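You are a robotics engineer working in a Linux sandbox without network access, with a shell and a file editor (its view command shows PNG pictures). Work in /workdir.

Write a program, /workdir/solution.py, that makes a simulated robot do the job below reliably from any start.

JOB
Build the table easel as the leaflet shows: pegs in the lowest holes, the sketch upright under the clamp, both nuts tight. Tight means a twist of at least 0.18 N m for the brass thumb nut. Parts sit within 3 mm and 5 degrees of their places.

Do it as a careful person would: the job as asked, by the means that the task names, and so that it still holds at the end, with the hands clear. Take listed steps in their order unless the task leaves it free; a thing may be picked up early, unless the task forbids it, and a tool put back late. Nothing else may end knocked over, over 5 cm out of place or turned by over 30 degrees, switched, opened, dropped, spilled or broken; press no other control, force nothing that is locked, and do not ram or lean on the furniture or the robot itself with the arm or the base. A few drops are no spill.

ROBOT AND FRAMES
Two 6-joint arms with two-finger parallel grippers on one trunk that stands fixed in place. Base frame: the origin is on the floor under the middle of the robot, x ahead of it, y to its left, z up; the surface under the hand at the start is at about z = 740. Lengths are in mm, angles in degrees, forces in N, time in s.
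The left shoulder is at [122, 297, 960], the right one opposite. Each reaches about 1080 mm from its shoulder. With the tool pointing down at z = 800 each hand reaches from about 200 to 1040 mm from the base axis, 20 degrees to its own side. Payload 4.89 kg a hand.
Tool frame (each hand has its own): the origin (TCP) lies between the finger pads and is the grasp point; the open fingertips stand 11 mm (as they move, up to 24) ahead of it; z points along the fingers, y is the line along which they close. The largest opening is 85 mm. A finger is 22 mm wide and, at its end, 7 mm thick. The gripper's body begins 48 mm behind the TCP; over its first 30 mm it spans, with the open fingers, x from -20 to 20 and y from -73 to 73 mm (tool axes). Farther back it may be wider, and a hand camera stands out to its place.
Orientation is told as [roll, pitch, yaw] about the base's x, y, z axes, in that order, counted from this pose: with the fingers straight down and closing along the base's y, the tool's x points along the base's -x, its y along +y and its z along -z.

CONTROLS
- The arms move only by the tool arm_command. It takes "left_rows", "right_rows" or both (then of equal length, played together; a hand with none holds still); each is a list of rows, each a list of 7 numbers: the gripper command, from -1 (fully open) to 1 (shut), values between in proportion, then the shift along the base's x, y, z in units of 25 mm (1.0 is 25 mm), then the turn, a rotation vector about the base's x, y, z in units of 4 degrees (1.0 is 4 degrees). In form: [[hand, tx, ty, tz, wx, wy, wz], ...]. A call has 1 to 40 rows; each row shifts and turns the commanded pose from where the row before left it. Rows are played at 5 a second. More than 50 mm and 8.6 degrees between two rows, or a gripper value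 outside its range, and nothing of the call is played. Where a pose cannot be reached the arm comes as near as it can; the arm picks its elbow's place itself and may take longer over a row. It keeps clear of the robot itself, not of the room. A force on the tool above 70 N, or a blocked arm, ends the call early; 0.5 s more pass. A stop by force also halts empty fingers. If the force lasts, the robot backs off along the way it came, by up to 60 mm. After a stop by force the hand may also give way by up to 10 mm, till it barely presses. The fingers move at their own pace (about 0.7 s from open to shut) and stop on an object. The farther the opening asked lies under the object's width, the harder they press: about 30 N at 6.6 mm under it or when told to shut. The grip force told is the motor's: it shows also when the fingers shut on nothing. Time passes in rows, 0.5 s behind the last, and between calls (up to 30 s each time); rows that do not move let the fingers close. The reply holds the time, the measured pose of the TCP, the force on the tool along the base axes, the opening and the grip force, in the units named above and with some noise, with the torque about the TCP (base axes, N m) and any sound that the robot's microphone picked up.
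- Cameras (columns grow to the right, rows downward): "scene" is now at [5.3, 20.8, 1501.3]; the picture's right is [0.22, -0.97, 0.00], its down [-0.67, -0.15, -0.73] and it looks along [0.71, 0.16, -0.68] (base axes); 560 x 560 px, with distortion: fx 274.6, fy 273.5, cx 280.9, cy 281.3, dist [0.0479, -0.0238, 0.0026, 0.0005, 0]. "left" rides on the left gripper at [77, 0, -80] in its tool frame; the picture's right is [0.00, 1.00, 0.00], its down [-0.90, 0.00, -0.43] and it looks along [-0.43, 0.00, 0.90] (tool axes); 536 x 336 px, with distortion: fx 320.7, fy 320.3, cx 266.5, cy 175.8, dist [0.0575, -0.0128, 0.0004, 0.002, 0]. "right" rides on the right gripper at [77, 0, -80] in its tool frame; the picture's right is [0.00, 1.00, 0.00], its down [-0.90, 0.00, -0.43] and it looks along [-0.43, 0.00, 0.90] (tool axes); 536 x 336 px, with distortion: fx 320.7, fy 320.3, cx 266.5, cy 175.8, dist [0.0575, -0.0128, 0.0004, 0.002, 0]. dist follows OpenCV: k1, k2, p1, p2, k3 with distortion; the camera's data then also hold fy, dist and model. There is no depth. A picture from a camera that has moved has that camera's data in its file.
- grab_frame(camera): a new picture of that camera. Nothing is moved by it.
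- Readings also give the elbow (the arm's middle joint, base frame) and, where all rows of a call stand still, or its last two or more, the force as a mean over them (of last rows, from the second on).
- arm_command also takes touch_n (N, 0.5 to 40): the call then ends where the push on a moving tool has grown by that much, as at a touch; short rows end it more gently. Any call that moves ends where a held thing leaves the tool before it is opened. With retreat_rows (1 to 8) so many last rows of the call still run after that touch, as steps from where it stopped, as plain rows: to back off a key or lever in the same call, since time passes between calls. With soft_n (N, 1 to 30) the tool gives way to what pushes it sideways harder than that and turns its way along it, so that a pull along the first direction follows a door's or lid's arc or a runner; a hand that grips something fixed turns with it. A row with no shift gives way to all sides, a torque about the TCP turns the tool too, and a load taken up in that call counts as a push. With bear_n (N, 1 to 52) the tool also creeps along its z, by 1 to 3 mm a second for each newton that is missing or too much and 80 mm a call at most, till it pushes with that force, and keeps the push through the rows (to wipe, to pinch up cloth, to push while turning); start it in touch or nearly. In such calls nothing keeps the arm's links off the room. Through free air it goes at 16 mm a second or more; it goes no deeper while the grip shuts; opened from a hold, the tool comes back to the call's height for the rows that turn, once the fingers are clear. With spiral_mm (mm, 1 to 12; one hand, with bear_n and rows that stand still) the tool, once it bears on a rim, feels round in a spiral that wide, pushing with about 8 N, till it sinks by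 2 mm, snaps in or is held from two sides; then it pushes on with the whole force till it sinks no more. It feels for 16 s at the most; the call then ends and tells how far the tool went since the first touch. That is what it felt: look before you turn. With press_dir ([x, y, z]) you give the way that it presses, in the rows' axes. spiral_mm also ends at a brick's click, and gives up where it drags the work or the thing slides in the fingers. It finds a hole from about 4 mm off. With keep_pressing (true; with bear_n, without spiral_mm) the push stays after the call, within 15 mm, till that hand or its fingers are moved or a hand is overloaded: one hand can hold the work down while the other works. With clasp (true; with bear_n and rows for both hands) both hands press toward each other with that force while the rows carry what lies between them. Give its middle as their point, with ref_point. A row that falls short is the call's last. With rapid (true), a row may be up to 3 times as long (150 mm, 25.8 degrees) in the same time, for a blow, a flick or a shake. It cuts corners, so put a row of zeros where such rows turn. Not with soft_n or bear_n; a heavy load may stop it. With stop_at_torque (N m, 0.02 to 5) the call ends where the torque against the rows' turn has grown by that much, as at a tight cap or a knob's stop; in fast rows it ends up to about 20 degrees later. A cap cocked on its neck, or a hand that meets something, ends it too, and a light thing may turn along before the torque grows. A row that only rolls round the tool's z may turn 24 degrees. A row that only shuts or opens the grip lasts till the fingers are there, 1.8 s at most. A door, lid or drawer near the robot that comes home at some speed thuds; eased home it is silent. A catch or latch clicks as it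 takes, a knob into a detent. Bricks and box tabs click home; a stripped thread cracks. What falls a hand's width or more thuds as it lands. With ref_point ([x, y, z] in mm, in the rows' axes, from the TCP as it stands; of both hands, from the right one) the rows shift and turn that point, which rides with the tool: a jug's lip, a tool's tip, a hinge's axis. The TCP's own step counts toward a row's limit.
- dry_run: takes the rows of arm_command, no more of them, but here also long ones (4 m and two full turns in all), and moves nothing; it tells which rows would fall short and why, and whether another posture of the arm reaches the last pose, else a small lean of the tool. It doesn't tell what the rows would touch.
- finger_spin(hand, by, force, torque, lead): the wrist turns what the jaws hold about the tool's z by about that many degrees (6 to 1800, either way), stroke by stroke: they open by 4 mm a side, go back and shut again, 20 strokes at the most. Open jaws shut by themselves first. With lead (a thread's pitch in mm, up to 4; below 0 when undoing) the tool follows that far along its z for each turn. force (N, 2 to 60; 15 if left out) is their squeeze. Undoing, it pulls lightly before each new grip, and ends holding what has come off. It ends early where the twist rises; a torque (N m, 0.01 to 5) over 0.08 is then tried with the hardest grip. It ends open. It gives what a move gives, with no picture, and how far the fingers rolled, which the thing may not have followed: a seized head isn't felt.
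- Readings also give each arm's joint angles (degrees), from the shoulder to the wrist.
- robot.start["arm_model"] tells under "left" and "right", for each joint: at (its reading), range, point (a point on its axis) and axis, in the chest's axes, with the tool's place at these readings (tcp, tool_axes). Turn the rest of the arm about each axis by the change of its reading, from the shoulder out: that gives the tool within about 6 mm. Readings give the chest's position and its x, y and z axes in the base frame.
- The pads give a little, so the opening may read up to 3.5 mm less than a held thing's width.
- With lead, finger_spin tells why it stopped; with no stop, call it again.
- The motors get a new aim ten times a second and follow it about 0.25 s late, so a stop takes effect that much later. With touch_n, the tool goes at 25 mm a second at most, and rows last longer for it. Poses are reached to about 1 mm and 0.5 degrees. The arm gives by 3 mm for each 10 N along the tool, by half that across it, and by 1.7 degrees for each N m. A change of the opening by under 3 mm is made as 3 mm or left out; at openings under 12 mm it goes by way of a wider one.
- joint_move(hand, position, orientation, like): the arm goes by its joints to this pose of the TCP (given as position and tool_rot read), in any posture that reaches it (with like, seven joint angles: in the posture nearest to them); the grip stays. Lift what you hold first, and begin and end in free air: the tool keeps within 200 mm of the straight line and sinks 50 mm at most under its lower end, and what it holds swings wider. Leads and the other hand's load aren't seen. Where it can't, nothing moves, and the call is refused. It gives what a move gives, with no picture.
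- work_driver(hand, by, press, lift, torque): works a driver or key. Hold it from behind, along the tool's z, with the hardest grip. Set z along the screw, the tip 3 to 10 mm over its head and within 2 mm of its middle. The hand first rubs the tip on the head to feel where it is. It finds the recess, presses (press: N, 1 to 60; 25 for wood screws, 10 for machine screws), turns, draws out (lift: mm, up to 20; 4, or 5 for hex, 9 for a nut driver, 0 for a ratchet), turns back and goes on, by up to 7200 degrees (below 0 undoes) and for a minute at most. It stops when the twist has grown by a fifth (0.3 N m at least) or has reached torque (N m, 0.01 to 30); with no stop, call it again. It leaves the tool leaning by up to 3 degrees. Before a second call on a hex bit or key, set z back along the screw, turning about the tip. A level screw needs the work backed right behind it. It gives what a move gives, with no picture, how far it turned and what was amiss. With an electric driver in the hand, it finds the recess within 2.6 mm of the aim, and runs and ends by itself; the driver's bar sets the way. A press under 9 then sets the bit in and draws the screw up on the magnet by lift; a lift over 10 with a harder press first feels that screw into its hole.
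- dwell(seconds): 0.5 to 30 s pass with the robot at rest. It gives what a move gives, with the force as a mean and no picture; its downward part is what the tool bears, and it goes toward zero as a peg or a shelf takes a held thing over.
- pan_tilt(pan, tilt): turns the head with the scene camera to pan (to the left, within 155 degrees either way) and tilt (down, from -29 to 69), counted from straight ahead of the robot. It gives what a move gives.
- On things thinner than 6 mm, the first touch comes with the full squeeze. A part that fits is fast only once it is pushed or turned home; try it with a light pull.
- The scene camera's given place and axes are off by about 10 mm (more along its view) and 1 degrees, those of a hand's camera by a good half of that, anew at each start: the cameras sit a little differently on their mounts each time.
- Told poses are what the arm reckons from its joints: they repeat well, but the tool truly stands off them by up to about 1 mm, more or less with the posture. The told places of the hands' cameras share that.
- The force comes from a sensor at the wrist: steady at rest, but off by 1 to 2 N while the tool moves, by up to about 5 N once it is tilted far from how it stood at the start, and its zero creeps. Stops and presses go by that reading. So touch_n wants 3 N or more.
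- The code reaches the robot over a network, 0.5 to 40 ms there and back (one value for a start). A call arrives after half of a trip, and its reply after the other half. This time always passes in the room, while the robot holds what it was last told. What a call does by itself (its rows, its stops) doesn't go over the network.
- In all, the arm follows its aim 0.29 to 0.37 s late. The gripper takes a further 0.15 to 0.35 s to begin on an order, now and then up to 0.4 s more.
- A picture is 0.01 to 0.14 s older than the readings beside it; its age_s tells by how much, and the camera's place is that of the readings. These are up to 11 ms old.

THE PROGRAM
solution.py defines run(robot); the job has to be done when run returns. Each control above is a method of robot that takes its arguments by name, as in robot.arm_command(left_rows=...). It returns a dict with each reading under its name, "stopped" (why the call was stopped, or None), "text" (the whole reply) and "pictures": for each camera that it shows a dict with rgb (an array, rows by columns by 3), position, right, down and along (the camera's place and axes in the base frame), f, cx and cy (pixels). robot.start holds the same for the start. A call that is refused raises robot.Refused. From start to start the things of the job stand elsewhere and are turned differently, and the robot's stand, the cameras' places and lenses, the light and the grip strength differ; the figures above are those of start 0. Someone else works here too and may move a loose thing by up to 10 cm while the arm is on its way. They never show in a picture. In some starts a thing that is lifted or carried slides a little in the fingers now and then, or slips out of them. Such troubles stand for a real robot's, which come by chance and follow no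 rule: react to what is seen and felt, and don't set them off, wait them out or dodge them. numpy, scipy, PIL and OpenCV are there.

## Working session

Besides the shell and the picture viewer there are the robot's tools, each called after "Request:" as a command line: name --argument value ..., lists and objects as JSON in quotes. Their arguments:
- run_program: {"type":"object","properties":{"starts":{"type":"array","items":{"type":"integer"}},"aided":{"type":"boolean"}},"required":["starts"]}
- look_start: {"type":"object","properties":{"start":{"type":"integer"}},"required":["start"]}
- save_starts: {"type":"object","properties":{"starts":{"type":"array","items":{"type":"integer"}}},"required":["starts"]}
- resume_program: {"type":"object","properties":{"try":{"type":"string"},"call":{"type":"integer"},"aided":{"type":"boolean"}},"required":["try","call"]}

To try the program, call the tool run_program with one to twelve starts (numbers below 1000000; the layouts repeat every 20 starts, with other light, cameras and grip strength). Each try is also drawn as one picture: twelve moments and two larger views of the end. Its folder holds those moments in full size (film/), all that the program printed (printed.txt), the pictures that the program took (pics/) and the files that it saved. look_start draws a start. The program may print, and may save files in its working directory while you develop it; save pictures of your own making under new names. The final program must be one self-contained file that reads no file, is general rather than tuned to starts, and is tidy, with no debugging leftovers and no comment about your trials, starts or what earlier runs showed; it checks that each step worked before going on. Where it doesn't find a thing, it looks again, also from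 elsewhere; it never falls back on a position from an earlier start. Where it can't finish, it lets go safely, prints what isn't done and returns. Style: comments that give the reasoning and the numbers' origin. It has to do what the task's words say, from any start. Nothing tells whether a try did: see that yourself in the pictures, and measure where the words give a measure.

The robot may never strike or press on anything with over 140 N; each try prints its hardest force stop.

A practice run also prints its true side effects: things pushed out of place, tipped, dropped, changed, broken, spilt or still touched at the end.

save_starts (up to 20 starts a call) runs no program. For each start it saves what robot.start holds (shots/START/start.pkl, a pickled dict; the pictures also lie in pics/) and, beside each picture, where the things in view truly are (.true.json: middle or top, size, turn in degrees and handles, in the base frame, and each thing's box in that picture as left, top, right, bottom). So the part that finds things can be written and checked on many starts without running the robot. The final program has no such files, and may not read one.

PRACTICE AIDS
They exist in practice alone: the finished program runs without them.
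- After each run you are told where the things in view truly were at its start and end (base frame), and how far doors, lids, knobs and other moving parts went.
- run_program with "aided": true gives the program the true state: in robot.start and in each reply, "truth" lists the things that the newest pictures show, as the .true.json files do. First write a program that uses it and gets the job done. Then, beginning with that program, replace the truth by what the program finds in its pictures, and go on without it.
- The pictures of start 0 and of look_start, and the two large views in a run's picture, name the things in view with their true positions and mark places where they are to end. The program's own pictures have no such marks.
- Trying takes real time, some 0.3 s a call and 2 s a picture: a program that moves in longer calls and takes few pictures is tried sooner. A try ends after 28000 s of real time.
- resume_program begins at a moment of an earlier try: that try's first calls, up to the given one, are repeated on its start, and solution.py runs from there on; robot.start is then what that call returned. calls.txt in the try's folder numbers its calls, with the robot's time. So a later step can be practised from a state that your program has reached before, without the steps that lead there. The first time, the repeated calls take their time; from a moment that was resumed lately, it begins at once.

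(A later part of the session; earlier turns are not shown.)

```bash
cd /workdir/dev; cat p8_hands.py
```

```text
# ---------------------------------------------------------------------------
# Taking things and setting them down.
# ---------------------------------------------------------------------------
HOVER = 55.0        # the hand stops this high over a grip, where its camera sees the thing
ENOUGH, AMPLE = 4.0, 14.0       # clearances: the least that is taken, and the most that counts


class Grip:
    """The tool's pose in a thing's frame.

    The fingers come down the floor's z and close along its y; their lowest corner ends at
    its origin. lean tips the hand about the closing line, above 0 with the camera up. cant
    tips it sideways, which gains 4 mm of reach a degree, but may leave the thing askew
    between the pads. cost says how much less the grip is liked, in mm of clearance.
    A grip that skims goes on down until the fingers touch what the thing lies on.
    """

    def __init__(self, floor, width, lean, cant, cost, skims=False):
        lean_lift, cant_lift = np.abs(np.sin(np.radians([lean, cant]))) * [11, width / 2 + 12]
        tips = floor @ shift(0, 0, lean_lift + cant_lift)
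        hand = DOWN @ ry(lean) @ shift(0, 0, -tip_reach(width))
        self.tool, self.entry = tips @ hand, tips @ rx(cant) @ hand
        self.width, self.cost, self.skims = width, cost, skims
        self.builds = cost < 10 and not cant    # the others only serve to lay a thing elsewhere


def all_round(step):
    return [rz(a) for a in range(0, 360, step)]


@functools.lru_cache(maxsize=None)
def grips(kind):
    """The fingertips stay 1.5 mm over what a thing lies on."""
    def plain(floor, width, cost=0, cants=(0, -8, 8)):
        return [(floor @ way, width, lean, cant, cost + abs(lean) / 8 + abs(cant) / 2)
                for way in all_round(180) for lean in (0, -18, 18, -35, 35) for cant in cants]

    def along_post(z, half):
        return shift(0, half - 1.5, z) @ rx(90) @ rz(90)

    def aslant(z, width, angle, aside, depth):
        """At an angle to a round thing's axis, so that it can be turned over by 90 degrees."""
        return [(shift(0, 0, z) @ ry(side * angle) @ shift(side * aside, 0, -depth), width, 0, 0, 10) for side in (-1, 1)]

    table = {
        "base": plain(SOCKETS @ shift(0, 0, -29), 38, cants=[0]),
        # The hand leans towards the stud, so that it is above the foot when the upright
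        # stands, and the camera sees the foot. The less it leans, the lower it must hold.
        "upright": [(rz(a) @ along_post(z, half), width, lean, 0, cost)
                    for a, half, width in ((0, 8, 22), (90, 11, 16))
                    for z, lean, cost in ((96, 52, 0), (82, 40, 1), (70, 28, 3))]
        + plain(along_post(120, 8), 22, 10) + plain(rz(90) @ along_post(120, 11), 16, 10),
        # Leaning, the hand is above the peg's axis at the hole, with the camera looking down on it.
        # The grips in the last line take one that lies.
        "peg": [(shift(6, 0, 23), 13.8, -22, 0, 0), (shift(5, 0, 22), 13.8, -40, 0, 3),
                (shift(0, 0, 24), 13.8, 0, 0, 10), (shift(-5, 0, 22), 13.8, 40, 0, 10)]
        + [(shift(5.85, 0, z) @ ry(-90), 13.8, lean, 0, cost) for z, lean, cost in ((29, 50, 4), (32, 0, 10), (32, 25, 10))],
        # The hand cannot pass between the uprights, so it holds the ledge outside them.
        "ledge": [(shift(86 * side, -9, 1.5) @ rz(90 - 90 * side * np.sign(lean)), 50, lean, 0, cost)
                  for side in (-1, 1) for lean, cost in ((48, 0), (58, 2), (-38, 4))] + plain(shift(0, -9, 1.5), 50, 10),
        "canvas": plain(shift(0, 0, CANVAS[2] - 35), CANVAS[1], cants=[0]),
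        "clamp": plain(shift(0, -9, -3.5), 50),
        "rail": plain(shift(0, 0, 1.5), 24),
        # The fingers pass the washer on both sides of its ridge. Leaning, the pads take it
        # near their lower corners. On a flat top only the very corners get down to it.
        "washer": [(shift(0, 0, -3), 21, 0, 0, 0), (shift(-5, 0, -4), 21, 22, 0, 2), (shift(5, 0, -4), 21, -22, 0, 3),
                   (shift(-5.8, 0, 1.3), 21, 58, 0, 9, True)],
        "nut": [(shift(0, 0, 2), 26.5, 0, 0, 0), (shift(0, 0, 2), 26.5, 25, 0, 10)]
        + aslant(9.75, 26.5, 45, 0, 4) + aslant(9.75, 26.5, 135, 8, 2.5),
        "cup": [(shift(0, 0, 16), 47, lean, 0, abs(lean) / 3) for lean in (0, -15, 15)]
        + aslant(28, 47, 45, 0, 10) + aslant(28, 47, 135, 0, 10),
    }
    return [Grip(way @ floor, *rest) for floor, *rest in table[kind] for way in likenesses(kind)]


def likenesses(kind):
    """The turns after which a thing is as before."""
    return all_round(15 if kind == "washer" else 30 if kind in ROUND else 180 if kind in ("upright", "rail") else 360)


def upside_down(thing):
    return thing.kind in ("nut", "cup") and thing.pose[2, 2] < -0.5


def next_rests(thing):
    """The ways to set a thing down: level, on the side that is lowest now. A nut or a cup
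    is stood up instead; from upside down, that goes by way of its side."""
    if upside_down(thing):
        return [ry(90) @ way for way in likenesses(thing.kind)]
    if thing.kind in ("nut", "cup"):
        return [shift()]
    up = max((rest[2, :3] for rest in LOOKS[thing.kind][2]), key=lambda v: v @ thing.pose[2, :3])
    return [turn(swing(thing.pose[:3, :3] @ up, Z)) @ thing.pose]


Hold = collections.namedtuple("Hold", "merit arm grip opening place source", defaults=[None] * 3)


class Hands(Room):
    def __init__(self, robot):
        super().__init__(robot)
        self.latest = None      # the kind of thing that a hand last went for
        self.misses = collections.Counter()     # by arm and grip; one that has missed is liked less

    def park(self, arm):
        if gap(arm.aim, arm.rest)[0] > 20:
            self.travel(arm, arm.rest)

    def loose(self, kind=None):
        return [t for t in self.things if t.place is None and t.kind in ([kind] if kind else MOVABLE)]

    def holds(self, thing, pose, among=None, but=()):
        """The ways to take a thing that rests at the pose, or to set it down there, best
        first; among: only these ways. Wide fingers forgive more, narrow ones fit in gaps."""
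        found = []
        for arm in self.arms:
            obstacles = self.obstacles(arm, [thing, *but], [self.other(arm).rest])
            choice = [Hold(-g.cost, arm, g) for g in grips(thing.kind)] if among is None else among
            for hold in (h for h in choice if h.arm is arm):
                poses = [moved(pose @ hold.grip.entry, (0, 0, dz)) for dz in (0, 25, HOVER)]
                if poses[0][2, 2] > -0.4 or self.room_along(arm, poses[:1], obstacles, hold.grip.width, close=True) < ENOUGH:
                    continue
                options = []
                for spare, cost in [(9, 0)] if hold.grip.skims else [(22, 0), (14, 2), (9, 5)]:
                    width = hold.grip.width + spare
                    room = self.room_along(arm, poses, obstacles, width, close=True, enough=ENOUGH)
                    if room >= ENOUGH:
                        options.append((min(room, AMPLE) - cost + self.ease(arm, poses[2]), width))
                    if room == -np.inf or room >= AMPLE:
                        break
                if options:
                    merit, width = max(options)
                    merit += hold.merit - AMPLE - 4 * self.misses[arm, hold.grip]
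                    found.append(hold._replace(merit=merit, opening=min(width, hold.opening or 85)))
        return sorted(found, key=lambda hold: -hold.merit)

    @staticmethod
    def ease(arm, T):
        """0 for a pose well inside the joints' ranges and on the arm's own side, else less."""
        return min(arm.slack(arm.posture(T)[0]) - 30, 0) / 6 + min(arm.sign * T[1, 3], 0) / 100

    def free_spots(self, thing, keep_off=()):
        """Poses in which the thing could be set down, with 25 mm of bare table round it;
        those in easy reach and near to it come first."""
        here = thing.middle()
        rests = [figure(thing.kind, rest)[0] for rest in next_rests(thing)]
        taken = [t.footprint() for t in self.things if t is not thing] + list(keep_off)
        grid = sorted(itertools.product(range(420, 860, 30), range(-540, 570, 30)),
                      key=lambda p: abs(p[0] - 600) + 0.3 * abs(abs(p[1]) - 250) + 0.3 * np.hypot(*(p - here[:2])))
        for (x, y), yaw in itertools.product(grid, (0, 180, 90, -90, 45, -45, 135, -135)):
            spots = [shift(x, y, self.table) @ rz(yaw) @ rest for rest in rests]
            patch = Thing(thing.kind, spots[0]).footprint(25)
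            if inset(self.top, cv2.boxPoints(patch)).min() > 10 and not any(overlap(patch, t) for t in taken):
                yield from spots

    def shift_to(self, thing, spots, wanted=None):
        """Move a thing to the first of the spots that a hand can take it to, and where
        wanted(pose) holds. One that is turned over may drop its last 4 mm."""
        first = self.holds(thing, thing.pose)
        for spot in itertools.islice(spots if first else (), 400):
            holds = self.holds(thing, moved(spot, (0, 0, 4 * (spot[2, :3] @ thing.pose[2, :3] < 0.7))), first)
            if holds and (wanted is None or wanted(spot)):
                self.take(thing, holds[0])
                if not self.set_down(holds[0].arm, spot):
                    raise Trouble("the %s met something on the way down" % thing.kind)
                return True
        return False

    def sight(self, arm, thing):
        """Find a resting thing exactly in a new picture."""
        view = arm.look()
        move, edges = fit([view], [thing], shift(*thing.middle()), CLOSE_UP, self.solids([thing]), (14, 8, 4, 2.5))
        log("sight", thing.kind, untwist(inv(shift(*thing.middle())) @ move @ shift(*thing.middle())), edges)  #DEV
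        shot("sight_" + thing.kind, view, [Thing(thing.kind, move @ thing.pose)], self.solids([thing]))  #DEV
        if edges < 0.5:
            raise Trouble("the %s is not where it was" % thing.kind)
        thing.pose = move @ thing.pose

    def take(self, thing, hold):
        arm, grip, self.latest = hold.arm, hold.grip, thing.kind
        log("take", thing.kind, arm.side, "merit %.1f cost %.1f opening %d" % (hold.merit, grip.cost, hold.opening))  #DEV
        self.misses[arm, grip] += 1     # until the thing is in the fingers
        self.park(self.other(arm))
        arm.opening = hold.opening
        self.travel(arm, moved(thing.pose @ grip.entry, (0, 0, HOVER)))
        self.sight(arm, thing)
        target = thing.pose @ grip.entry
        arm.way_out = moved(target, (0, 0, HOVER))
        arm.play(between(arm.aim, moved(target, (0, 0, HOVER - 5))) + between(arm.way_out, target, 5)[1:], touch_n=5)
        if grip.skims and not arm.reply["stopped"]:
            arm.line(moved(target, (0, 0, -5)), 0.5, touch_n=3)
        log("  down", untwist(inv(target) @ arm.pose), arm.force, arm.reply["stopped"], extra(arm))  #DEV
        off = untwist(inv(target) @ arm.pose)
        if np.linalg.norm(off[:3]) > 3.5 + grip.skims:
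            raise Trouble("the fingers met something on the way down to the " + thing.kind)
        # The full squeeze would shoot a washer out from between the pads' corners.
        arm.jaws(grip.width - 3 if grip.skims else 0)
        log("  shut", untwist(inv(target) @ arm.pose), arm.width, arm.squeeze, arm.force)  #DEV
        if not -3.5 < arm.width - grip.width < (0.8 if grip.builds else 2.5) or arm.squeeze < 8:
            arm.jaws(hold.opening)
            raise Trouble("the fingers did not close on the " + thing.kind)
        # The pads centre and square the thing; only a miss in their own plane remains.
        arm.gripped = thing.held = inv(grip.tool @ twist(off * [1, 0, 1, 0, 1, 0]))
        arm.load, arm.hold = thing, hold._replace(source=thing.pose)
        self.misses[arm, grip] -= 1
        if arm.line(arm.way_out, 12):
            raise Trouble("the %s did not come up" % thing.kind)
        arm.way_out = None

    def in_hand(self, arm, view):
        """Measure how the load lies between the pads, and return the share of its edges met.
        The camera sees the pads' plane edge-on, so it tells the load's tilt to 2 degrees only
        and its depth to 1.5 mm. The grip tells more, as the load rested level at a known
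        height, unless the picture shows that it has slid."""
        thing = arm.load
        if arm.width < arm.hold.grip.width - 3.5 or arm.squeeze < 3:
            arm.lost = True
            raise Trouble("the %s has slipped out of the fingers" % thing.kind)
        screens = self.solids([thing])
        up = (arm.gripped @ inv(arm.hold.source))[:3, 2]
        pads = arm.pose @ shift(0, 0, 12) @ ry(np.degrees(np.arctan2(up[0], up[2])))
        gripped = arm.pose @ arm.gripped

        def trial(sigma, x=0, z=0, tilt=0):
            pose = pads @ shift(x, 0, z) @ ry(tilt) @ inv(pads) @ gripped
            move, edges = fit([view], [Thing(thing.kind, pose)], pads, sigma, screens, (12, 6, 3, 2.5))
            return edges, move @ pose

        def likelihood(found):
            """A long slide or a tilt needs more proof than a short one, and one against gravity most."""
            move = found[1] @ inv(gripped)
            slide = apply(move, pads[:3, 3]) - pads[:3, 3]
            return found[0] - 0.005 * np.linalg.norm(slide) - 0.01 * gap(shift(), move)[1] \
                - 0.02 * max(min(slide[2], slide @ pads[:3, 2]), 0)

        edges, pose = trial((1.5, 0.3, 0.25, 0.1, 0.08, 0.2))
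        log("  in hand", untwist(inv(pads) @ pose @ inv(gripped) @ pads), edges)  #DEV
        if edges < 0.8:
            starts = [(x, 0) for x in (-12, -6, 6, 12)] + [(0, z) for z in (-18, -12, -6, 0, 6)]
            found = [trial((3, 0.3, 3, 0.2, 0.1, 0.2), *start) for start in starts]
            if thing.kind not in ("peg", "upright"):    # these point away from the camera and hardly show a tilt
                found += [trial((3, 0.3, 3, 0.2, 3.7, 0.2), 0, z, tilt) for z in (-12, -6, 0) for tilt in (-8, 0, 8)]
            slid = max(found, key=likelihood)
            log("  loose", untwist(inv(pads) @ slid[1] @ inv(gripped) @ pads)[[0, 2, 4]], slid[0], likelihood(slid))  #DEV
            if likelihood(slid) > max(edges + 0.12, 0.42):
                log("  SLID")  #DEV
                edges, pose = slid
                arm.gripped = inv(arm.pose) @ pose
        thing.held = inv(arm.pose) @ pose
        return edges

    def let_go(self, arm, way_out, spare=12):
        arm.jaws(arm.hold.grip.width + spare)
        self.solids()
        arm.load.held = None
        arm.load, arm.way_out = None, way_out
        arm.back_out()

    def set_down(self, arm, spot, doubt=False):
        """Lower the load until it touches; returns False, with the load still held, if that
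        is too high. Where it is in doubt or not seen, it may hang up to 25 mm lower."""
        thing = arm.load
        self.travel(arm, moved(spot @ inv(thing.held), (0, 0, HOVER - 15)))
        early = 25 if self.in_hand(arm, arm.look()) < 0.3 or doubt else 6
        heights = [*range(32, early, -4), *range(early, -7, -1)]
        target = spot @ inv(thing.held)
        arm.way_out = moved(target, (0, 0, HOVER))
        arm.play(between(arm.aim, moved(target, (0, 0, 36)), 8) + [moved(target, (0, 0, dz)) for dz in heights], touch_n=4)
        log("  set down", arm.pose[:3, 3] - target[:3, 3], arm.force, arm.reply["stopped"])  #DEV
        if arm.pose[2, 3] > target[2, 3] + early:
            arm.back_out()
            return False
        self.let_go(arm, arm.way_out)
        thing.pose = spot
        return True


def overlap(a, b):
    return cv2.rotatedRectangleIntersection(a, b)[0] > 0
```

```bash
cd /workdir; for d in runs/042_* runs/039_*; do echo -n "$d: "; grep -B2 "# .*fingers rolled" $d/log.txt | grep -E "^ *[0-9.]+ +\[" | awk '{printf "%s | ", $0}' | sed 's/  */ /g' | cut -c1-260; echo; done; ls runs/042_start97 | head -80 | tr '\n' ' '
```

```text
runs/042_start120:  568.6 [ 0.93 -0.61 7.68 -0.12 -0.18 0.17] [-0.32 0.6 0.32] [-0.11 -0.05 0.01] 26.60 | 569.4 [ 0.85 -0.35 7.62 -0.02 -0.08 0.19] [-0.38 0.09 4.4 ] [-0.07 -0.01 0.02] 26.60 | 757.3 [ 0.67 -0.42 7.29 -0. 0.19 0.02] [-0.04 -0.43 0.44] [ 0.09 0.04 -0. ] 26.60 | 75

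runs/042_start121:  680.9 [ 0.23 0.12 5.07 -0.01 -0.05 -0.07] [ 0.08 -0.07 -1.22] [-0.03 0.05 -0.01] 26.80 | 681.8 [-0.35 -0.45 4.9 0.09 -0.25 -0.09] [-0.58 0.6 4.24] [-0.11 -0.07 0.01] 26.80 | 888.1 [ 0.22 -0.22 7.36 0.26 -0.42 0.01] [ 0.43 -0.05 0.65] [0.01 0.07 0.01] 26.80 | 

runs/042_start122:  648.1 [ 0.12 0.04 7.22 0.13 -0.17 0.17] [ 0. 0.11 -1.24] [-0.04 0.04 0. ] 27.00 | 648.9 [ 0.61 0.64 7.07 0.03 -0.07 0.16] [-0.05 -0.01 3.88] [-0.01 0.02 -0. ] 27.00 | 847.3 [-0.17 -0.26 6.59 0.13 -0.09 -0.17] [ 0.1 0.02 -0.61] [-0.04 -0. 0.02] 27.00 | 848.1 [

runs/042_start123:  598.8 [-0.01 0.33 5.51 -0.21 -0.13 0.18] [-0.43 0.21 2.77] [0.05 0.01 0.01] 26.60 | 599.7 [-0.67 -0.03 5.48 -0.11 -0.23 0.18] [ 0.03 -0.08 7.24] [ 0.09 0.04 -0. ] 26.60 | 799.8 [-0.68 -0.35 6.24 0.12 -0.15 -0.03] [-0.31 -0.45 2.87] [ 0. -0.06 -0. ] 26.60 | 80

runs/042_start124:  889.5 [-0.14 0.58 6.81 0.16 0.25 -0.08] [ 0.2 0.43 -0.12] [-0.09 0.03 0.03] 26.90 | 890.4 [ 0.08 -0.12 6.55 0.3 0.22 -0.07] [-0.23 0.93 4.98] [-0.18 -0.01 0.02] 26.90 | 1126.5 [ 0.15 0.03 5.63 0.13 -0.41 0.18] [-0.22 0.02 2.1 ] [ 0.06 -0.11 0.02] 26.90 | 1127

runs/042_start125:  621.4 [ 0.11 -0.54 8.29 -0.04 0.06 0.2 ] [-0.89 -0.51 0.21] [ 0.07 -0.14 0.01] 26.80 | 622.3 [ 0.14 -0.06 6.67 -0.14 0.06 0.2 ] [-0.57 -0.44 3.28] [-0.03 -0.11 -0.01] 26.80 | 817.9 [-0.55 0.45 6.57 -0.02 0.04 0.35] [-0.39 -0.41 2.97] [-0.17 -0.04 0.02] 26.80 

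runs/042_start126:  686.8 [-0.6 0.55 8.31 0.3 0. 0.02] [ 0.5 -0.61 0.49] [0.07 0.08 0.02] 26.80 | 687.7 [-0.35 -0.16 6.74 0.3 -0.1 0. ] [ 0.09 -0.65 4.77] [0.01 0.03 0.02] 26.80 | 889.6 [ 0.63 0.49 6.1 -0.23 -0.11 -0.31] [-0. -0.77 2.4 ] [-0.08 -0.01 -0.01] 26.80 | 890.5 [ 0.68 

runs/042_start127:  683.4 [ 0.68 0.24 7.7 0.03 -0.2 0.18] [0.29 0.1 0.21] [-0.02 0.06 0.01] 26.80 | 684.3 [ 0.19 0.68 6.15 0.03 -0.2 0.18] [ 0.16 -0.24 3.31] [0.04 0.04 0.03] 26.80 | 870.9 [ 0.33 -0.1 5.91 0.32 0.11 0.05] [-0.4 -0.63 2.22] [ 0.02 -0.09 0.02] 26.80 | 871.8 [ 0.43

runs/042_start128:  666.4 [-0.41 -0.14 7.29 -0.36 -0.14 0.3 ] [ 0.2 -0.23 0.16] [0.05 0.05 0.03] 26.60 | 667.2 [-0.31 -0.07 6.39 -0.36 -0.14 0.3 ] [-0.1 -0.18 3.02] [-0.03 0.03 0.03] 26.60 | 859.8 [-0.7 -0.72 6.47 -0.21 0.07 0.07] [ 0.01 -0.35 -1.39] [ 0.02 -0.06 0.01] 26.60 | 8

runs/042_start97:  618.2 [-1.02 -0.19 7.94 -0.08 0.11 0. ] [ 0.11 -0.61 0.39] [ 0.09 0.01 -0.01] 26.80 | 619.1 [-0.58 -0.28 6.74 0.12 0.11 0. ] [-0.1 -0.03 3.47] [ 0.08 0.01 -0.01] 26.80 | 824.9 [ 0.82 0.2 10.61 0.11 -0.22 0.2 ] [0. 0. 0.] [0. 0. 0.] 26.80 | 825.8 [ 0.94 -0.37 

runs/042_start98:  615.7 [-0.43 0.26 7.27 0.09 0.04 -0.21] [ 0.88 1.56 -0.66] [-0.25 0.16 0.02] 26.90 | 616.5 [-0.3 0.28 6.78 0.09 0.04 -0.21] [0.32 1.11 4.41] [-0.26 0.14 0.02] 26.90 | 816.7 [-0.08 -0.13 6.32 0.18 0.06 0.27] [ 0.12 -0.32 2.19] [ 0.19 -0. 0.02] 26.90 | 817.6 [ 

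runs/042_start99:  560.5 [ 0.37 -0.91 7.43 0.39 -0.24 0.41] [ 0.19 -0.14 0.07] [0.05 0.03 0.01] 26.90 | 561.4 [ 1.27 -0.66 5.96 0.29 -0.25 0.41] [-0.49 -0.52 3.36] [-0.01 -0.03 0.01] 26.90 | 753.4 [-0.05 0.06 5.23 -0.19 -0.12 -0.29] [ 0.13 -0.19 0.9 ] [0.04 0.04 0.01] 26.90 | 7

runs/039_start85:  699.6 [-0.33 -0.03 5.9 0.07 0.12 0.27] [0.07 0.02 1.94] [-0.15 0.01 -0.01] 26.70 | 896.4 [0.19 0.34 6.23 0.03 0.09 0.08] [ 0.09 -0.06 2.94] [-0.02 0.03 0. ] 26.70 | 897.3 [0.02 0.01 6.16 0.13 0.09 0.08] [ 0.08 -0.23 9.22] [-0.04 0.07 0.01] 26.70 | 

runs/039_start86:  922.7 [ 0.3 -0.2 5.46 0.06 0.36 0.3 ] [-0.57 -0.1 1.93] [-0.06 0.03 0.01] 26.90 | 923.5 [-0.22 -0.56 5.25 0.16 0.26 0.3 ] [-0.22 -0.09 7.08] [0.01 0.01 0. ] 26.90 | 1116.6 [ 0.96 -0.22 6.4 -0.31 -0.08 0.12] [-0.3 -0.3 2.59] [-0.02 -0.05 0. ] 26.90 | 1117.4 [ 

runs/039_start87:  785.5 [ 0.46 -0.1 5.81 -0.13 -0.05 0.06] [0.48 0.03 1.27] [-0.06 0.17 -0. ] 26.70 | 786.4 [ 0.37 -0.43 5.73 0. -0.08 0.05] [0.61 0.26 6.82] [-0.12 0.16 0. ] 26.70 | 985.3 [ 0.85 -0.07 5.92 -0.01 -0.08 0.08] [0.59 0.15 2.47] [-0.03 0.07 -0. ] 26.70 | 986.2 [ 0

runs/039_start88:  596.8 [-0.31 -0.34 7.17 0.3 -0.03 0.27] [-0.35 0.02 -1.47] [-0.04 -0.01 0.02] 26.90 | 597.7 [0.17 0.15 7.23 0.2 0.07 0.26] [-0.37 0.03 4.04] [-0.03 -0.03 0.01] 26.90 | 786.1 [-0.11 0.22 7.61 0.33 0.07 -0.23] [ 0.32 -0.32 -0.37] [0.06 0.07 0.01] 26.90 | 786.9 

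runs/039_start89:  726.6 [ 0.86 0.28 7.51 0.2 -0.09 -0.02] [0.24 0.31 1.28] [-0.09 0.05 0.02] 26.90 | 727.4 [ 0.95 0.21 7.39 0.3 -0.18 -0.03] [0.25 0.19 4.82] [-0.02 0.04 -0. ] 26.90 | 896.4 [-0.17 -0.25 7.46 0.01 -0.11 0.4 ] [ 0.46 -0.24 0.15] [0.04 0.07 0. ] 26.90 | 897.4 [-0

runs/039_start90:  793.4 [ 0.29 0.38 6.27 -0.14 -0.05 0.05] [-0.4 -0.23 1.18] [ 0.03 -0.05 -0.01] 26.70 | 794.3 [ 0.4 -0.07 6.27 -0. -0.08 0.03] [-0.5 0.12 6.65] [-0.05 -0.02 -0.01] 26.70 | 981.8 [-0. 0.48 5.59 0.23 -0.12 -0.05] [-0.28 1.1 1.47] [-0.05 -0.11 -0.01] 26.70 | 982.

runs/039_start91:  724.8 [-0.16 0.08 7.47 0.32 0.15 -0.14] [ 0.09 -0.76 1.28] [ 0.06 0.02 -0.01] 26.80 | 725.7 [-0.07 -0.37 7.37 0.42 0.15 -0.14] [-0.02 -0.49 5.61] [ 0.07 0.04 -0. ] 26.80 | 920.0 [-0.23 0.3 8.09 0.09 0.04 0.11] [ 0.12 -0.2 0.16] [ 0.03 0.03 -0.01] 26.80 | 920.

runs/039_start92:  583.5 [-0.65 0.07 6.16 0.18 0.13 -0.29] [-0.33 0.09 2.87] [ 0.01 -0.08 0. ] 26.60 | 584.4 [-0.25 0.31 6.08 0.08 0.13 -0.29] [-0.54 -0.44 9.2 ] [ 0.08 -0.05 -0.01] 26.60 | 771.4 [ 0.58 0.39 7.57 -0.17 0.12 -0.14] [-0.44 -0.24 -0.05] [-0. -0.08 0.02] 26.60 | 77

runs/039_start93:  754.1 [-0.36 -0.32 6.64 -0.28 0.09 -0.09] [-0.3 -0.33 -2. ] [ 0.04 -0.04 -0.01] 26.90 | 754.9 [-0.36 -0.11 6.58 -0.28 0.09 -0.09] [-0.29 -0.44 3.89] [-0.14 -0.02 0.01] 26.90 | 950.1 [ 0.66 -0.12 6.06 -0.18 -0.16 -0.26] [-0.42 0.54 2.78] [-0.17 -0.08 0.03] 26.

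runs/039_start94:  594.7 [-0.12 -0.3 6.75 -0.21 0.21 -0.11] [-0.79 0.57 2.73] [-0.09 -0.14 0.01] 26.70 | 595.6 [ 0.16 -0.54 6.67 -0.11 0.21 -0.11] [-0.49 0.25 7.94] [-0.04 -0.1 0.01] 26.70 | 802.2 [ 0.69 0.25 7.94 -0.14 -0.12 0.09] [0.1 0.06 0.22] [-0.02 -0. -0.02] 26.70 | 803.

runs/039_start95:  629.1 [ 0.34 -0.36 5.92 0.14 0.12 0.01] [ 0.1 -0.49 2.45] [0.05 0.02 0. ] 26.80 | 630.0 [ 0.27 -0.67 5.64 0.24 0.12 0.01] [ 0.31 -0.24 7.39] [0.03 0.06 0. ] 26.80 | 828.6 [-0.01 -0.27 5.8 -0.09 -0.02 -0.04] [-0.59 -0.01 0.61] [-0.06 -0. 0. ] 26.80 | 829.5 [ 0

runs/039_start96:  572.9 [-0.56 -0.81 6.05 -0.32 0.14 -0.11] [0.21 0.19 1.97] [-0.03 0.02 -0.01] 26.60 | 767.1 [ 0.36 -0.69 6.18 0.08 0.05 -0.2 ] [ 1.03 -0.34 2.18] [0.01 0.17 0. ] 26.60 | 768.0 [ 0.13 -0.19 6.07 0.28 0.15 -0.18] [ 1.24 -0.85 8.4 ] [0.05 0.13 0. ] 26.60 | 

calls.txt film film.png log.txt pics printed.txt s001_sight_upright.jpg s002_sight_base.jpg s003_sight_upright.jpg s004_line_upright.jpg s005_line_upright.jpg s006_done_upright.jpg s007_sight_upright.jpg s008_line_upright.jpg s009_line_upright.jpg s010_done_upright.jpg s011_sight_peg.jpg s012_line_peg.jpg s013_line_peg.jpg s014_done_peg.jpg s015_sight_peg.jpg s016_line_peg.jpg s017_line_peg.jpg s018_done_peg.jpg s019_sight_ledge.jpg s020_line_ledge.jpg s021_done_ledge.jpg s022_sight_canvas.jpg s023_line_canvas.jpg s024_done_canvas.jpg s025_sight_clamp.jpg s026_line_clamp.jpg s027_line_clamp.jpg s028_done_clamp.jpg s029_sight_rail.jpg s030_line_rail.jpg s031_line_rail.jpg s032_done_rail.jpg s033_sight_washer.jpg s034_line_washer.jpg s035_line_washer.jpg s036_line_washer.jpg s037_line_washer.jpg s038_done_washer.jpg s039_sight_washer.jpg s040_line_washer.jpg s041_line_washer.jpg s042_line_washer.jpg s043_line_washer.jpg s044_done_washer.jpg s045_sight_nut.jpg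 s046_line_nut.jpg s047_line_nut.jpg s048_line_nut.jpg s049_done_nut.jpg s050_sight_nut.jpg s051_line_nut.jpg s052_line_nut.jpg s053_line_nut.jpg s054_trouble.jpg s055_hunt_nut.jpg s056_sight_nut.jpg s057_sight_nut.jpg s058_sight_nut.jpg s059_line_nut.jpg s060_line_nut.jpg s061_line_nut.jpg s062_done_nut.jpg s063_sight_cup.jpg s064_line_cup.jpg s065_done_cup.jpg solution.py state_00.pkl state_01.pkl state_02.pkl state_03.pkl state_04.pkl state_05.pkl state_06.pkl state_07.pkl 
```

```bash
cd /workdir; sed -n '/845.3 TROUBLE/,$p' runs/042_start97/log.txt | cut -c1-170 | head -70
```

```text
 845.3 TROUBLE the nut has fallen off its stud 
 846.6    # right ['stopped in row 3 (right hand): the held thing left the tool'] [ 1.14 -0.23  0.81] 0.00
 850.0   arrived 0.88 0.20
 867.4   arrived 1.59 0.22
 881.5   found easel 0.77 [595.48 -20.63 740.12]
 881.5   found leaflet 0.55 [928.8  251.35 740.12] -93
 881.5   found block 0.92 [ 650.27 -350.07  740.12] 90
 881.5   seat nut 0.17 0.0
 881.5   seat nut 0.23 0.0
 881.5   seat washer 0.43 0.0
 881.5   seat washer 0.37 0.0
 881.5   seat peg 0.33 0.10204082
 881.5   seat peg 0.36 0.13605441
 881.5   found cup 0.78 [ 548.52 -269.19  740.12] 0
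 905.6   hunt nut 0.78 [ 885.43 -220.52  747.62] 5
 905.6     close 0.84 [ 884.99 -220.82  747.28] tilt 180.00
 905.6 == checkpoint 114
 905.6 take nut right merit -15.3 cost 10.0 opening 48
 915.8   arrived 1.68 0.19
 915.8 sight nut [-1.73  0.03  1.25  0.   -0.   -0.01] 0.74
 919.0   down [-0.11 -0.53  0.44  0.14  0.1   0.04] [-0.3  1.5  0.8] None 
 920.8   shut [-0.25 -0.53  0.3  -0.1   0.1  -0.1 ] 26.00 33.10 [-0.52  1.83  0.99]
 932.5   arrived 1.71 0.10
 932.5   in hand [-0.8   0.05 -0.35 -0.   -0.    0.  ] 0.72
 932.5   loose [ 3.17 -1.2   0.  ] 0.85 0.83
 936.4    # right ['stopped in row 15 (right hand): TOUCH'] [-0.6  1.3  0.1] 26.00
 936.4   set down [0.23 0.55 4.19] [-0.6  1.3  1.8] stopped in row 15 (right hand): the force on the tool changed by as much as was asked; the commanded pose now lies on 
 940.0 take nut left merit -11.1 cost 10.0 opening 48
 946.0   arrived 2.05 0.37
 949.1   arrived 0.66 0.39
 949.1 sight nut [ 0.51  2.82  0.04  0.    0.   -1.37] 0.86
 952.3   down [ 0.04  0.06  0.1  -0.11  0.1  -0.19] [-1.  -1.3  3.4] None 
 954.2   shut [ 0.11  0.06 -0.12 -0.21  0.1  -0.19] 26.80 32.60 [-0.95 -1.16  3.45]
 959.1   arrived 0.46 0.10
 959.1   in hand [-0.3  -0.13  0.01 -0.    0.   -0.01] 0.78
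 959.1   loose [-0.08  1.67 -0.01] 0.82 0.81
 963.6    # left ['stopped in row 18 (left hand): TOUCH'] [ 0.3  0.3 -1.6] 26.80
 963.6   set down [0.29 0.27 0.28] [ 0.5  0.4 -0.8] stopped in row 18 (left hand): the force on the tool changed by as much as was asked; the commanded pose now lies on t
 967.0 take nut left merit -4.5 cost 0.0 opening 48
 969.4   arrived 0.84 0.24
 969.4 sight nut [-1.12 -0.08  0.35 -0.   -0.   -0.  ] 0.88
 972.3   down [ 1.18 -0.12  0.25  0.1  -0.1  -0.2 ] [ 0.4 -0.1  0.7] None 
 974.0   shut [ 1.18 -0.12  0.25  0.1  -0.1  -0.2 ] 26.80 33.10 [ 0.29 -0.07  0.64]
 984.1   arrived 0.43 0.28
 984.1   in hand [-0.24  0.04  0.05  0.   -0.    0.  ] 0.84
 984.1   easel [ 0.96 -0.2  -2.17 -0.    0.    0.19] 0.69
 984.1   stud alone 0.78 with washer 0.69
 984.1   mate [-0.46  1.02  0.01  0.24  0.17 -0.01] 0.69 top [ 0.29  0.19 -0.09]
 986.2   in hand [-0.26  0.04  0.05  0.   -0.    0.  ] 0.81
 986.2   stud alone 0.83 with washer 0.77
 986.2   mate [-0.15  0.48  0.49  0.24  0.   -0.  ] 0.77 top [ 0.16 -0.25  0.4 ]
 988.2   in hand [-0.28  0.04  0.06  0.   -0.    0.  ] 0.80
 988.2   loose [-1.44  1.46  1.48] 0.88 0.83
 988.2   stud alone 0.81 with washer 0.79
 988.2   mate [-0.21  0.09  0.45  0.09  0.08 -0.  ] 0.79 top [ 0.24 -0.51  0.85]
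 992.4      [-0.1   0.11  9.87 -0.26 -0.03  0.08] [0. 0. 0.] [0. 0. 0.] 26.80
 993.3      [-0.53 -0.14  7.72 -0.36 -0.03  0.08] [ 0.23 -0.2  -0.35] [-0.04  0.05  0.02] 26.80
 994.2      [ 0.3  -0.15  7.73 -0.36  0.17  0.08] [ 0.06 -0.08  4.37] [-0.02  0.07  0.02] 26.80
1058.0    # left ['fingers rolled: 900.0', 'strokes: 6'] [0.9 0.  4.9] 26.80
1058.0     spin 1800 900.00 40.80 [0.15 0.04 0.88] [-0.01  0.07  0.01]
1123.5    # left ['fingers rolled: 900.0', 'strokes: 6'] [0.15 0.04 0.88] 40.80
1123.5     spin 1800 1800.00 40.80 [ 0.21 -0.39  0.74] [ 0.02  0.02 -0.01]
1171.5    # left ['fingers rolled: 361.0', 'strokes: 5', 'stopped: the twist at the wrist rose to the torque asked for'] [ 0.21 -0.39  0.74] 40.80
1171.5     spin 1800 2161.00 40.50 [0.39 0.13 0.62] [-0.01  0.06  0.01]
1174.1   result [ 0.85 -0.69  1.84  0.05  0.37 -0.  ] 0.87 [0.87, 0.88, 0.24]
1174.1 == checkpoint 15
1174.1 take cup right merit -5.0 cost 5.0 opening 69
1179.3   arrived 0.91 0.25
1182.2   arrived 0.57 0.33
1182.2 sight cup [ 0.35 -0.9   0.28  0.   -0.   -0.  ] 0.85
```

```bash
cd /workdir; grep -n -E "finger_spin" runs/042_start97/calls.txt | cut -c1-250; grep -n -B6 -A2 "finger_spin" runs/042_start97/calls.txt | sed -n 18,34p | cut -c1-220; cd dev; python3 -c "
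from mont import mont
d='/workdir/runs/042_start97/'
mont([d+x for x in ['s051_line_nut.jpg','s052_line_nut.jpg','s053_line_nut.jpg','s054_trouble.jpg']],'/workdir/m0.png',2,1.0)"; cat p5_arm.py
```

```text
372:372 683.2 s finger_spin
373:373 748.7 s finger_spin
374:374 796.2 s finger_spin
395:395 845.3 s finger_spin
471:471 1058.0 s finger_spin
472:472 1123.5 s finger_spin
473:473 1171.5 s finger_spin
394-394 825.8 s arm_command
395:395 845.3 s finger_spin
396-396 845.3 s grab_frame
397-397 846.6 s arm_command
--
465-465 988.2 s grab_frame
466-466 990.0 s arm_command
467-467 991.3 s arm_command
468-468 992.4 s arm_command
469-469 993.3 s arm_command
470-470 994.2 s arm_command
471:471 1058.0 s finger_spin
472:472 1123.5 s finger_spin
473:473 1171.5 s finger_spin
474-474 1172.8 s arm_command
475-475 1174.1 s arm_command


# ---------------------------------------------------------------------------
# One arm: its kinematics, the room it takes, and its moves.
# ---------------------------------------------------------------------------
DOWN = np.diag([-1.0, 1.0, -1.0, 1.0])      # the tool at roll = pitch = yaw = 0
CAMERA = shift(77, 0, -80)                  # the hand camera's mount in the tool frame
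CAMERA[:3, :3] = np.array([Y, unit((-0.903, 0, -0.43)), unit((-0.43, 0, 0.903))]).T


class Trouble(Exception):
    """A step did not work out; the text says how."""


def tip_reach(width):
    """How far the fingertips stand ahead of the TCP: 11 mm open, 24 mm nearly shut,
    swinging on 57 mm links in between."""
    return 24 - 57 + np.sqrt(57 ** 2 - (width / 2 - 6.3) ** 2)


def finger_boxes(width):
    """Pad, finger and knuckle on each side, as boxes in the tool frame."""
    tip, y = tip_reach(width), width / 2
    return [(shift(0, side * (y + dy), tip + dz), np.array(half)) for side in (-1, 1)
            for dy, dz, half in ((3.7, -19, (11, 3.7, 19)), (10, -22, (8, 4, 17)), (16, -53, (18, 16, 18)))]


def pad_shape(width):
    """The edges of the finger pads' inner faces, short of their rounded corners."""
    s, tip = Shape(), tip_reach(width)
    for side in (-1, 1):
        y = side * (width / 2 + 0.1)
        for x in (-11, 11):
            s.edge((x, y, tip - 32), (x, y, tip - 4), -side * Y, step=1.5)
        s.edge((-8, y, tip + 0.2), (8, y, tip + 0.2), -side * Y, step=1.5)
        # The camera sees the finger's end where its rounded corner turns away.
        s.edge((11, y + side * 1.0, tip - 3), (11, y + side * 6.2, tip - 3), X, step=0.5)
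    return s


@functools.lru_cache(maxsize=64)
def hand_balls(width):
    """The gripper as balls (x, y, z, radius) in the tool frame."""
    tip, y = tip_reach(width), width / 2
    balls = [(0, 0, -68, 22), (0, 0, -108, 40), (0, 0, -140, 42), (0, 0, -185, 42),   # body and flange
             (-42, 0, -88, 17), (-42, 0, -106, 17), (55, 0, -100, 10), (81, 0, -89, 20)]  # boxes, camera
    for side in (-1, 1):
        balls += [(x, side * (y + 3.5), tip - back, 3.5) for x in (-7.5, 0, 7.5) for back in (3.5, 12, 22)]
        balls += [(0, side * (y + 8), tip - 14, 7), (0, side * (y + 8), tip - 26, 8), (0, side * 25, -68, 21)]
        for x in (-7, 7):
            balls += [(x, side * (y + 14), tip - 46, 12), (x, side * (38 + 0.28 * width), -50 - 0.1 * width, 12),
                      (x, side * (46 + 0.17 * width), -66 - 0.12 * width, 12)]
    return np.array(balls)


def between(A, B, step=25.0, angle=7.0, spin=0):
    """Poses from A (left out) to B: the TCP goes straight, the tool's axis swings the short
    way, and the tool rolls about that axis, by spin whole turns more than it must."""
    tilt = swing(A[:3, 2], B[:3, 2])
    roll = heading((inv(turn(tilt) @ A) @ B)[:3, 0]) + 360 * spin
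    n = max(1, int(np.ceil(max(gap(A, B)[0] / step, np.linalg.norm([*tilt, roll]) / angle))))
    poses = []
    for t in np.arange(1, n + 1) / n:
        T = turn(tilt * t) @ A @ rz(roll * t)
        T[:3, 3] = (1 - t) * A[:3, 3] + t * B[:3, 3]
        poses.append(T)
    return poses


def angle_about(axis, a, b):
    a, b = a - axis * (a @ axis), b - axis * (b @ axis)
    return np.degrees(np.arctan2(axis @ np.cross(a, b), a @ b))


class Arm:
    def __init__(self, robot, side):
        self.robot, self.side = robot, side
        self.sign = 1 if side == "left" else -1
        model = robot.start["arm_model"][side]
        chest = shift(*robot.start["chest position"])
        chest[:3, :3] = np.array(robot.start["chest axes"]).T
        used = [0, 1, 3, 4, 5, 6]       # the model's third joint is a fixed dummy
        self.at = np.array(model["at"])[used]
        self.range = np.array(model["range"])[used]
        self.points = apply(chest, np.array(model["point"])[used])
        self.axes = unit(np.array(model["axis"])[used] @ chest[:3, :3].T)
        self.tool = shift(*model["tcp"])
        self.tool[:3, :3] = np.array(model["tool_axes"]).T
        self.tool = chest @ self.tool
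        self.mount = CAMERA             # the camera's pose in the tool frame, until it is measured
        self.teal = None                # the tints of the table top in this camera
        self.opening = 85.0             # as asked for
        self.rest = shift(470, 460 * self.sign, 1160) @ DOWN    # where it waits, clear of the work
        self.load = self.hold = None    # the thing in the fingers, and how it was taken
        self.gripped = None             # its pose in the tool frame, going by the grip alone
        self.lost = False               # whether it has slipped out
        self.way_out = None             # in close quarters: the pose to back straight out to
        self.read(robot.start)
        self.aim = self.pose

    def read(self, reply):
        self.reply = reply
        heard(self)  #DEV
        self.pose = Rotation.from_euler("xyz", reply[self.side + "_tool_rot"], degrees=True).as_rotvec(degrees=True)
        self.pose = shift(*reply[self.side + "_position"]) @ turn(self.pose) @ DOWN
        self.force = np.array(reply.get(self.side + "_mean force", reply[self.side + "_contact_force"]), float)
        self.torque = np.array(reply[self.side + "_ft_torque"], float)
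        self.width = float(reply[self.side + "_width"])
        self.squeeze = float(reply[self.side + "_gripper_force"])
        return reply

    def posture(self, T):
        """Joint angles for a tool pose, with the elbow and wrist bent as at the start, and
        the points along the arm; None where the pose is out of reach."""
        up, lift, _, _, cross, roll = self.axes
        p = self.points
        wrist0 = p[5] + roll * ((p[4] - p[5]) @ roll)       # where the last two axes meet
        wrist = apply(T @ inv(self.tool), wrist0)
        offset, out = (wrist0 - p[0]) @ lift, (wrist - p[0])[:2]
        if np.linalg.norm(out) < abs(offset) + 80:
            return None
        pan = (heading(out) + np.degrees(np.arccos(offset / np.linalg.norm(out))) - heading(lift)) * up[2]
        swivel = shift(*p[0]) @ turn(up * pan) @ shift(*-p[0])
        T, wrist = inv(swivel) @ T, apply(inv(swivel), wrist)
        z0, z = self.tool[:3, 2], T[:3, 2]
        if abs(z @ lift) > 0.94:        # within 20 degrees of the wrist's singular pose
            return None
        pitch = angle_about(lift, np.cross(lift, z0), np.cross(lift, z))
        tilt = turn(lift * pitch)
        bend = angle_about(cross, z0, tilt[:3, :3].T @ z)
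        spin = angle_about(roll, self.tool[:3, 0], (tilt @ turn(cross * bend))[:3, :3].T @ T[:3, 0])
        fore_end = wrist + apply(tilt, p[3] - wrist0)
        upper, fore, span = (v - lift * (v @ lift) for v in (p[2] - p[1], p[3] - p[2], fore_end - p[1]))
        a, b, c = (np.linalg.norm(v) for v in (upper, fore, span))
        if not abs(a - b) < c < a + b:
            return None
        elbow = np.degrees(np.arccos((c * c - a * a - b * b) / (2 * a * b))) - angle_about(lift, upper, fore)
        shoulder = angle_about(lift, upper + apply(turn(lift * elbow), fore), span)
        change = np.array([pan, shoulder, elbow, (pitch - shoulder - elbow) * (self.axes[3] @ lift), bend, spin])
        middle = self.range.mean(1)
        q = middle + wrap(self.at + change - middle)
        knee = p[1] + apply(turn(lift * shoulder), p[2] - p[1])
        chain = [knee + lift * ((p[3] - p[2]) @ lift), fore_end, wrist + apply(tilt, p[4] - wrist0), wrist]
        return q, apply(swivel, chain)

    def slack(self, q):
        """Degrees left to the nearest joint stop. A straight elbow counts as one from 12
        degrees before: there the model's 6 mm of doubt matter."""
        return min((q - self.range[:, 0] - [0, 0, 10, 0, 0, 0]).min(), (self.range[:, 1] - q).min())

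    def balls(self, T, width, chain):
        """Hand, wrist and forearm as balls in the base frame. The forearm's end is 64 mm in
        radius and the wrist's links 46 mm; each gets the model's 6 mm of doubt on top."""
        hand = hand_balls(width)
        links = [np.c_[np.linspace(a, b, len(radii)), radii]
                 for a, b, radii in zip(chain, chain[1:], ([70] * 10, (70, 64, 52, 52), (52, 52, 52)))]
        return np.vstack([np.c_[apply(T, hand[:, :3]), hand[:, 3]]] + links)

    def rows(self, poses):
        rows, last = [], self.aim
        for T in poses:
            rows.append([1 - self.opening / 42.5, *(T[:3, 3] - last[:3, 3]) / 25, *rotvec_of(T @ inv(last)) / 4])
            last = T
        return [[float(v) for v in row] for row in rows]

    def play(self, poses, **options):
        """Run through the poses; returns why the arm stopped early, or None."""
        for i in range(0, len(poses), 40):
            chunk = poses[i:i + 40]
            reply = self.read(self.robot.arm_command(**{self.side + "_rows": self.rows(chunk)}, **options))
            self.aim = chunk[-1]
            # A push bends the arm by up to 0.3 mm a newton; any more is a shortfall.
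            off, askew = gap(self.aim, self.pose)
            short = off > 6 + 0.35 * np.linalg.norm(self.force) or askew > 4
            if reply["stopped"] or short or "bear_n" in options:
                self.aim = self.pose
            if self.load and "left the tool" in str(reply["stopped"]):
                self.lost = True
                raise Trouble("the %s has slipped out of the fingers" % self.load.kind)
            if reply["stopped"] or (short and "bear_n" not in options):
                return reply["stopped"] or "the arm fell short"
        return None

    def line(self, T, step=25.0, rest=0, **options):
        """Go straight to T, then stand for some rows, which gives a mean force."""
        return self.play(between(self.aim, T, step) + [T] * rest, **options)

    def settle(self, T):
        """Go to T and take out the millimetre by which the arm stops off its aim."""
        aim = T
        for _ in range(4):
            stopped = self.line(aim, 5, rest=1)
            miss = T[:3, 3] - self.pose[:3, 3]
            if stopped or not 0.3 < np.linalg.norm(miss) < 3:
                break
            aim = moved(aim, miss)
        return stopped

    def back_out(self):
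        if self.way_out is not None:
            self.line(self.way_out, 12)
            self.way_out = None

    def jaws(self, opening):
        self.opening = float(np.clip(opening, 0, 85))
        self.play([self.aim] * 3)

    def look(self):
        return keep(View(self.robot.grab_frame(camera=self.side)["pictures"][self.side], self))  #DEV
        return View(self.robot.grab_frame(camera=self.side)["pictures"][self.side], self)
```

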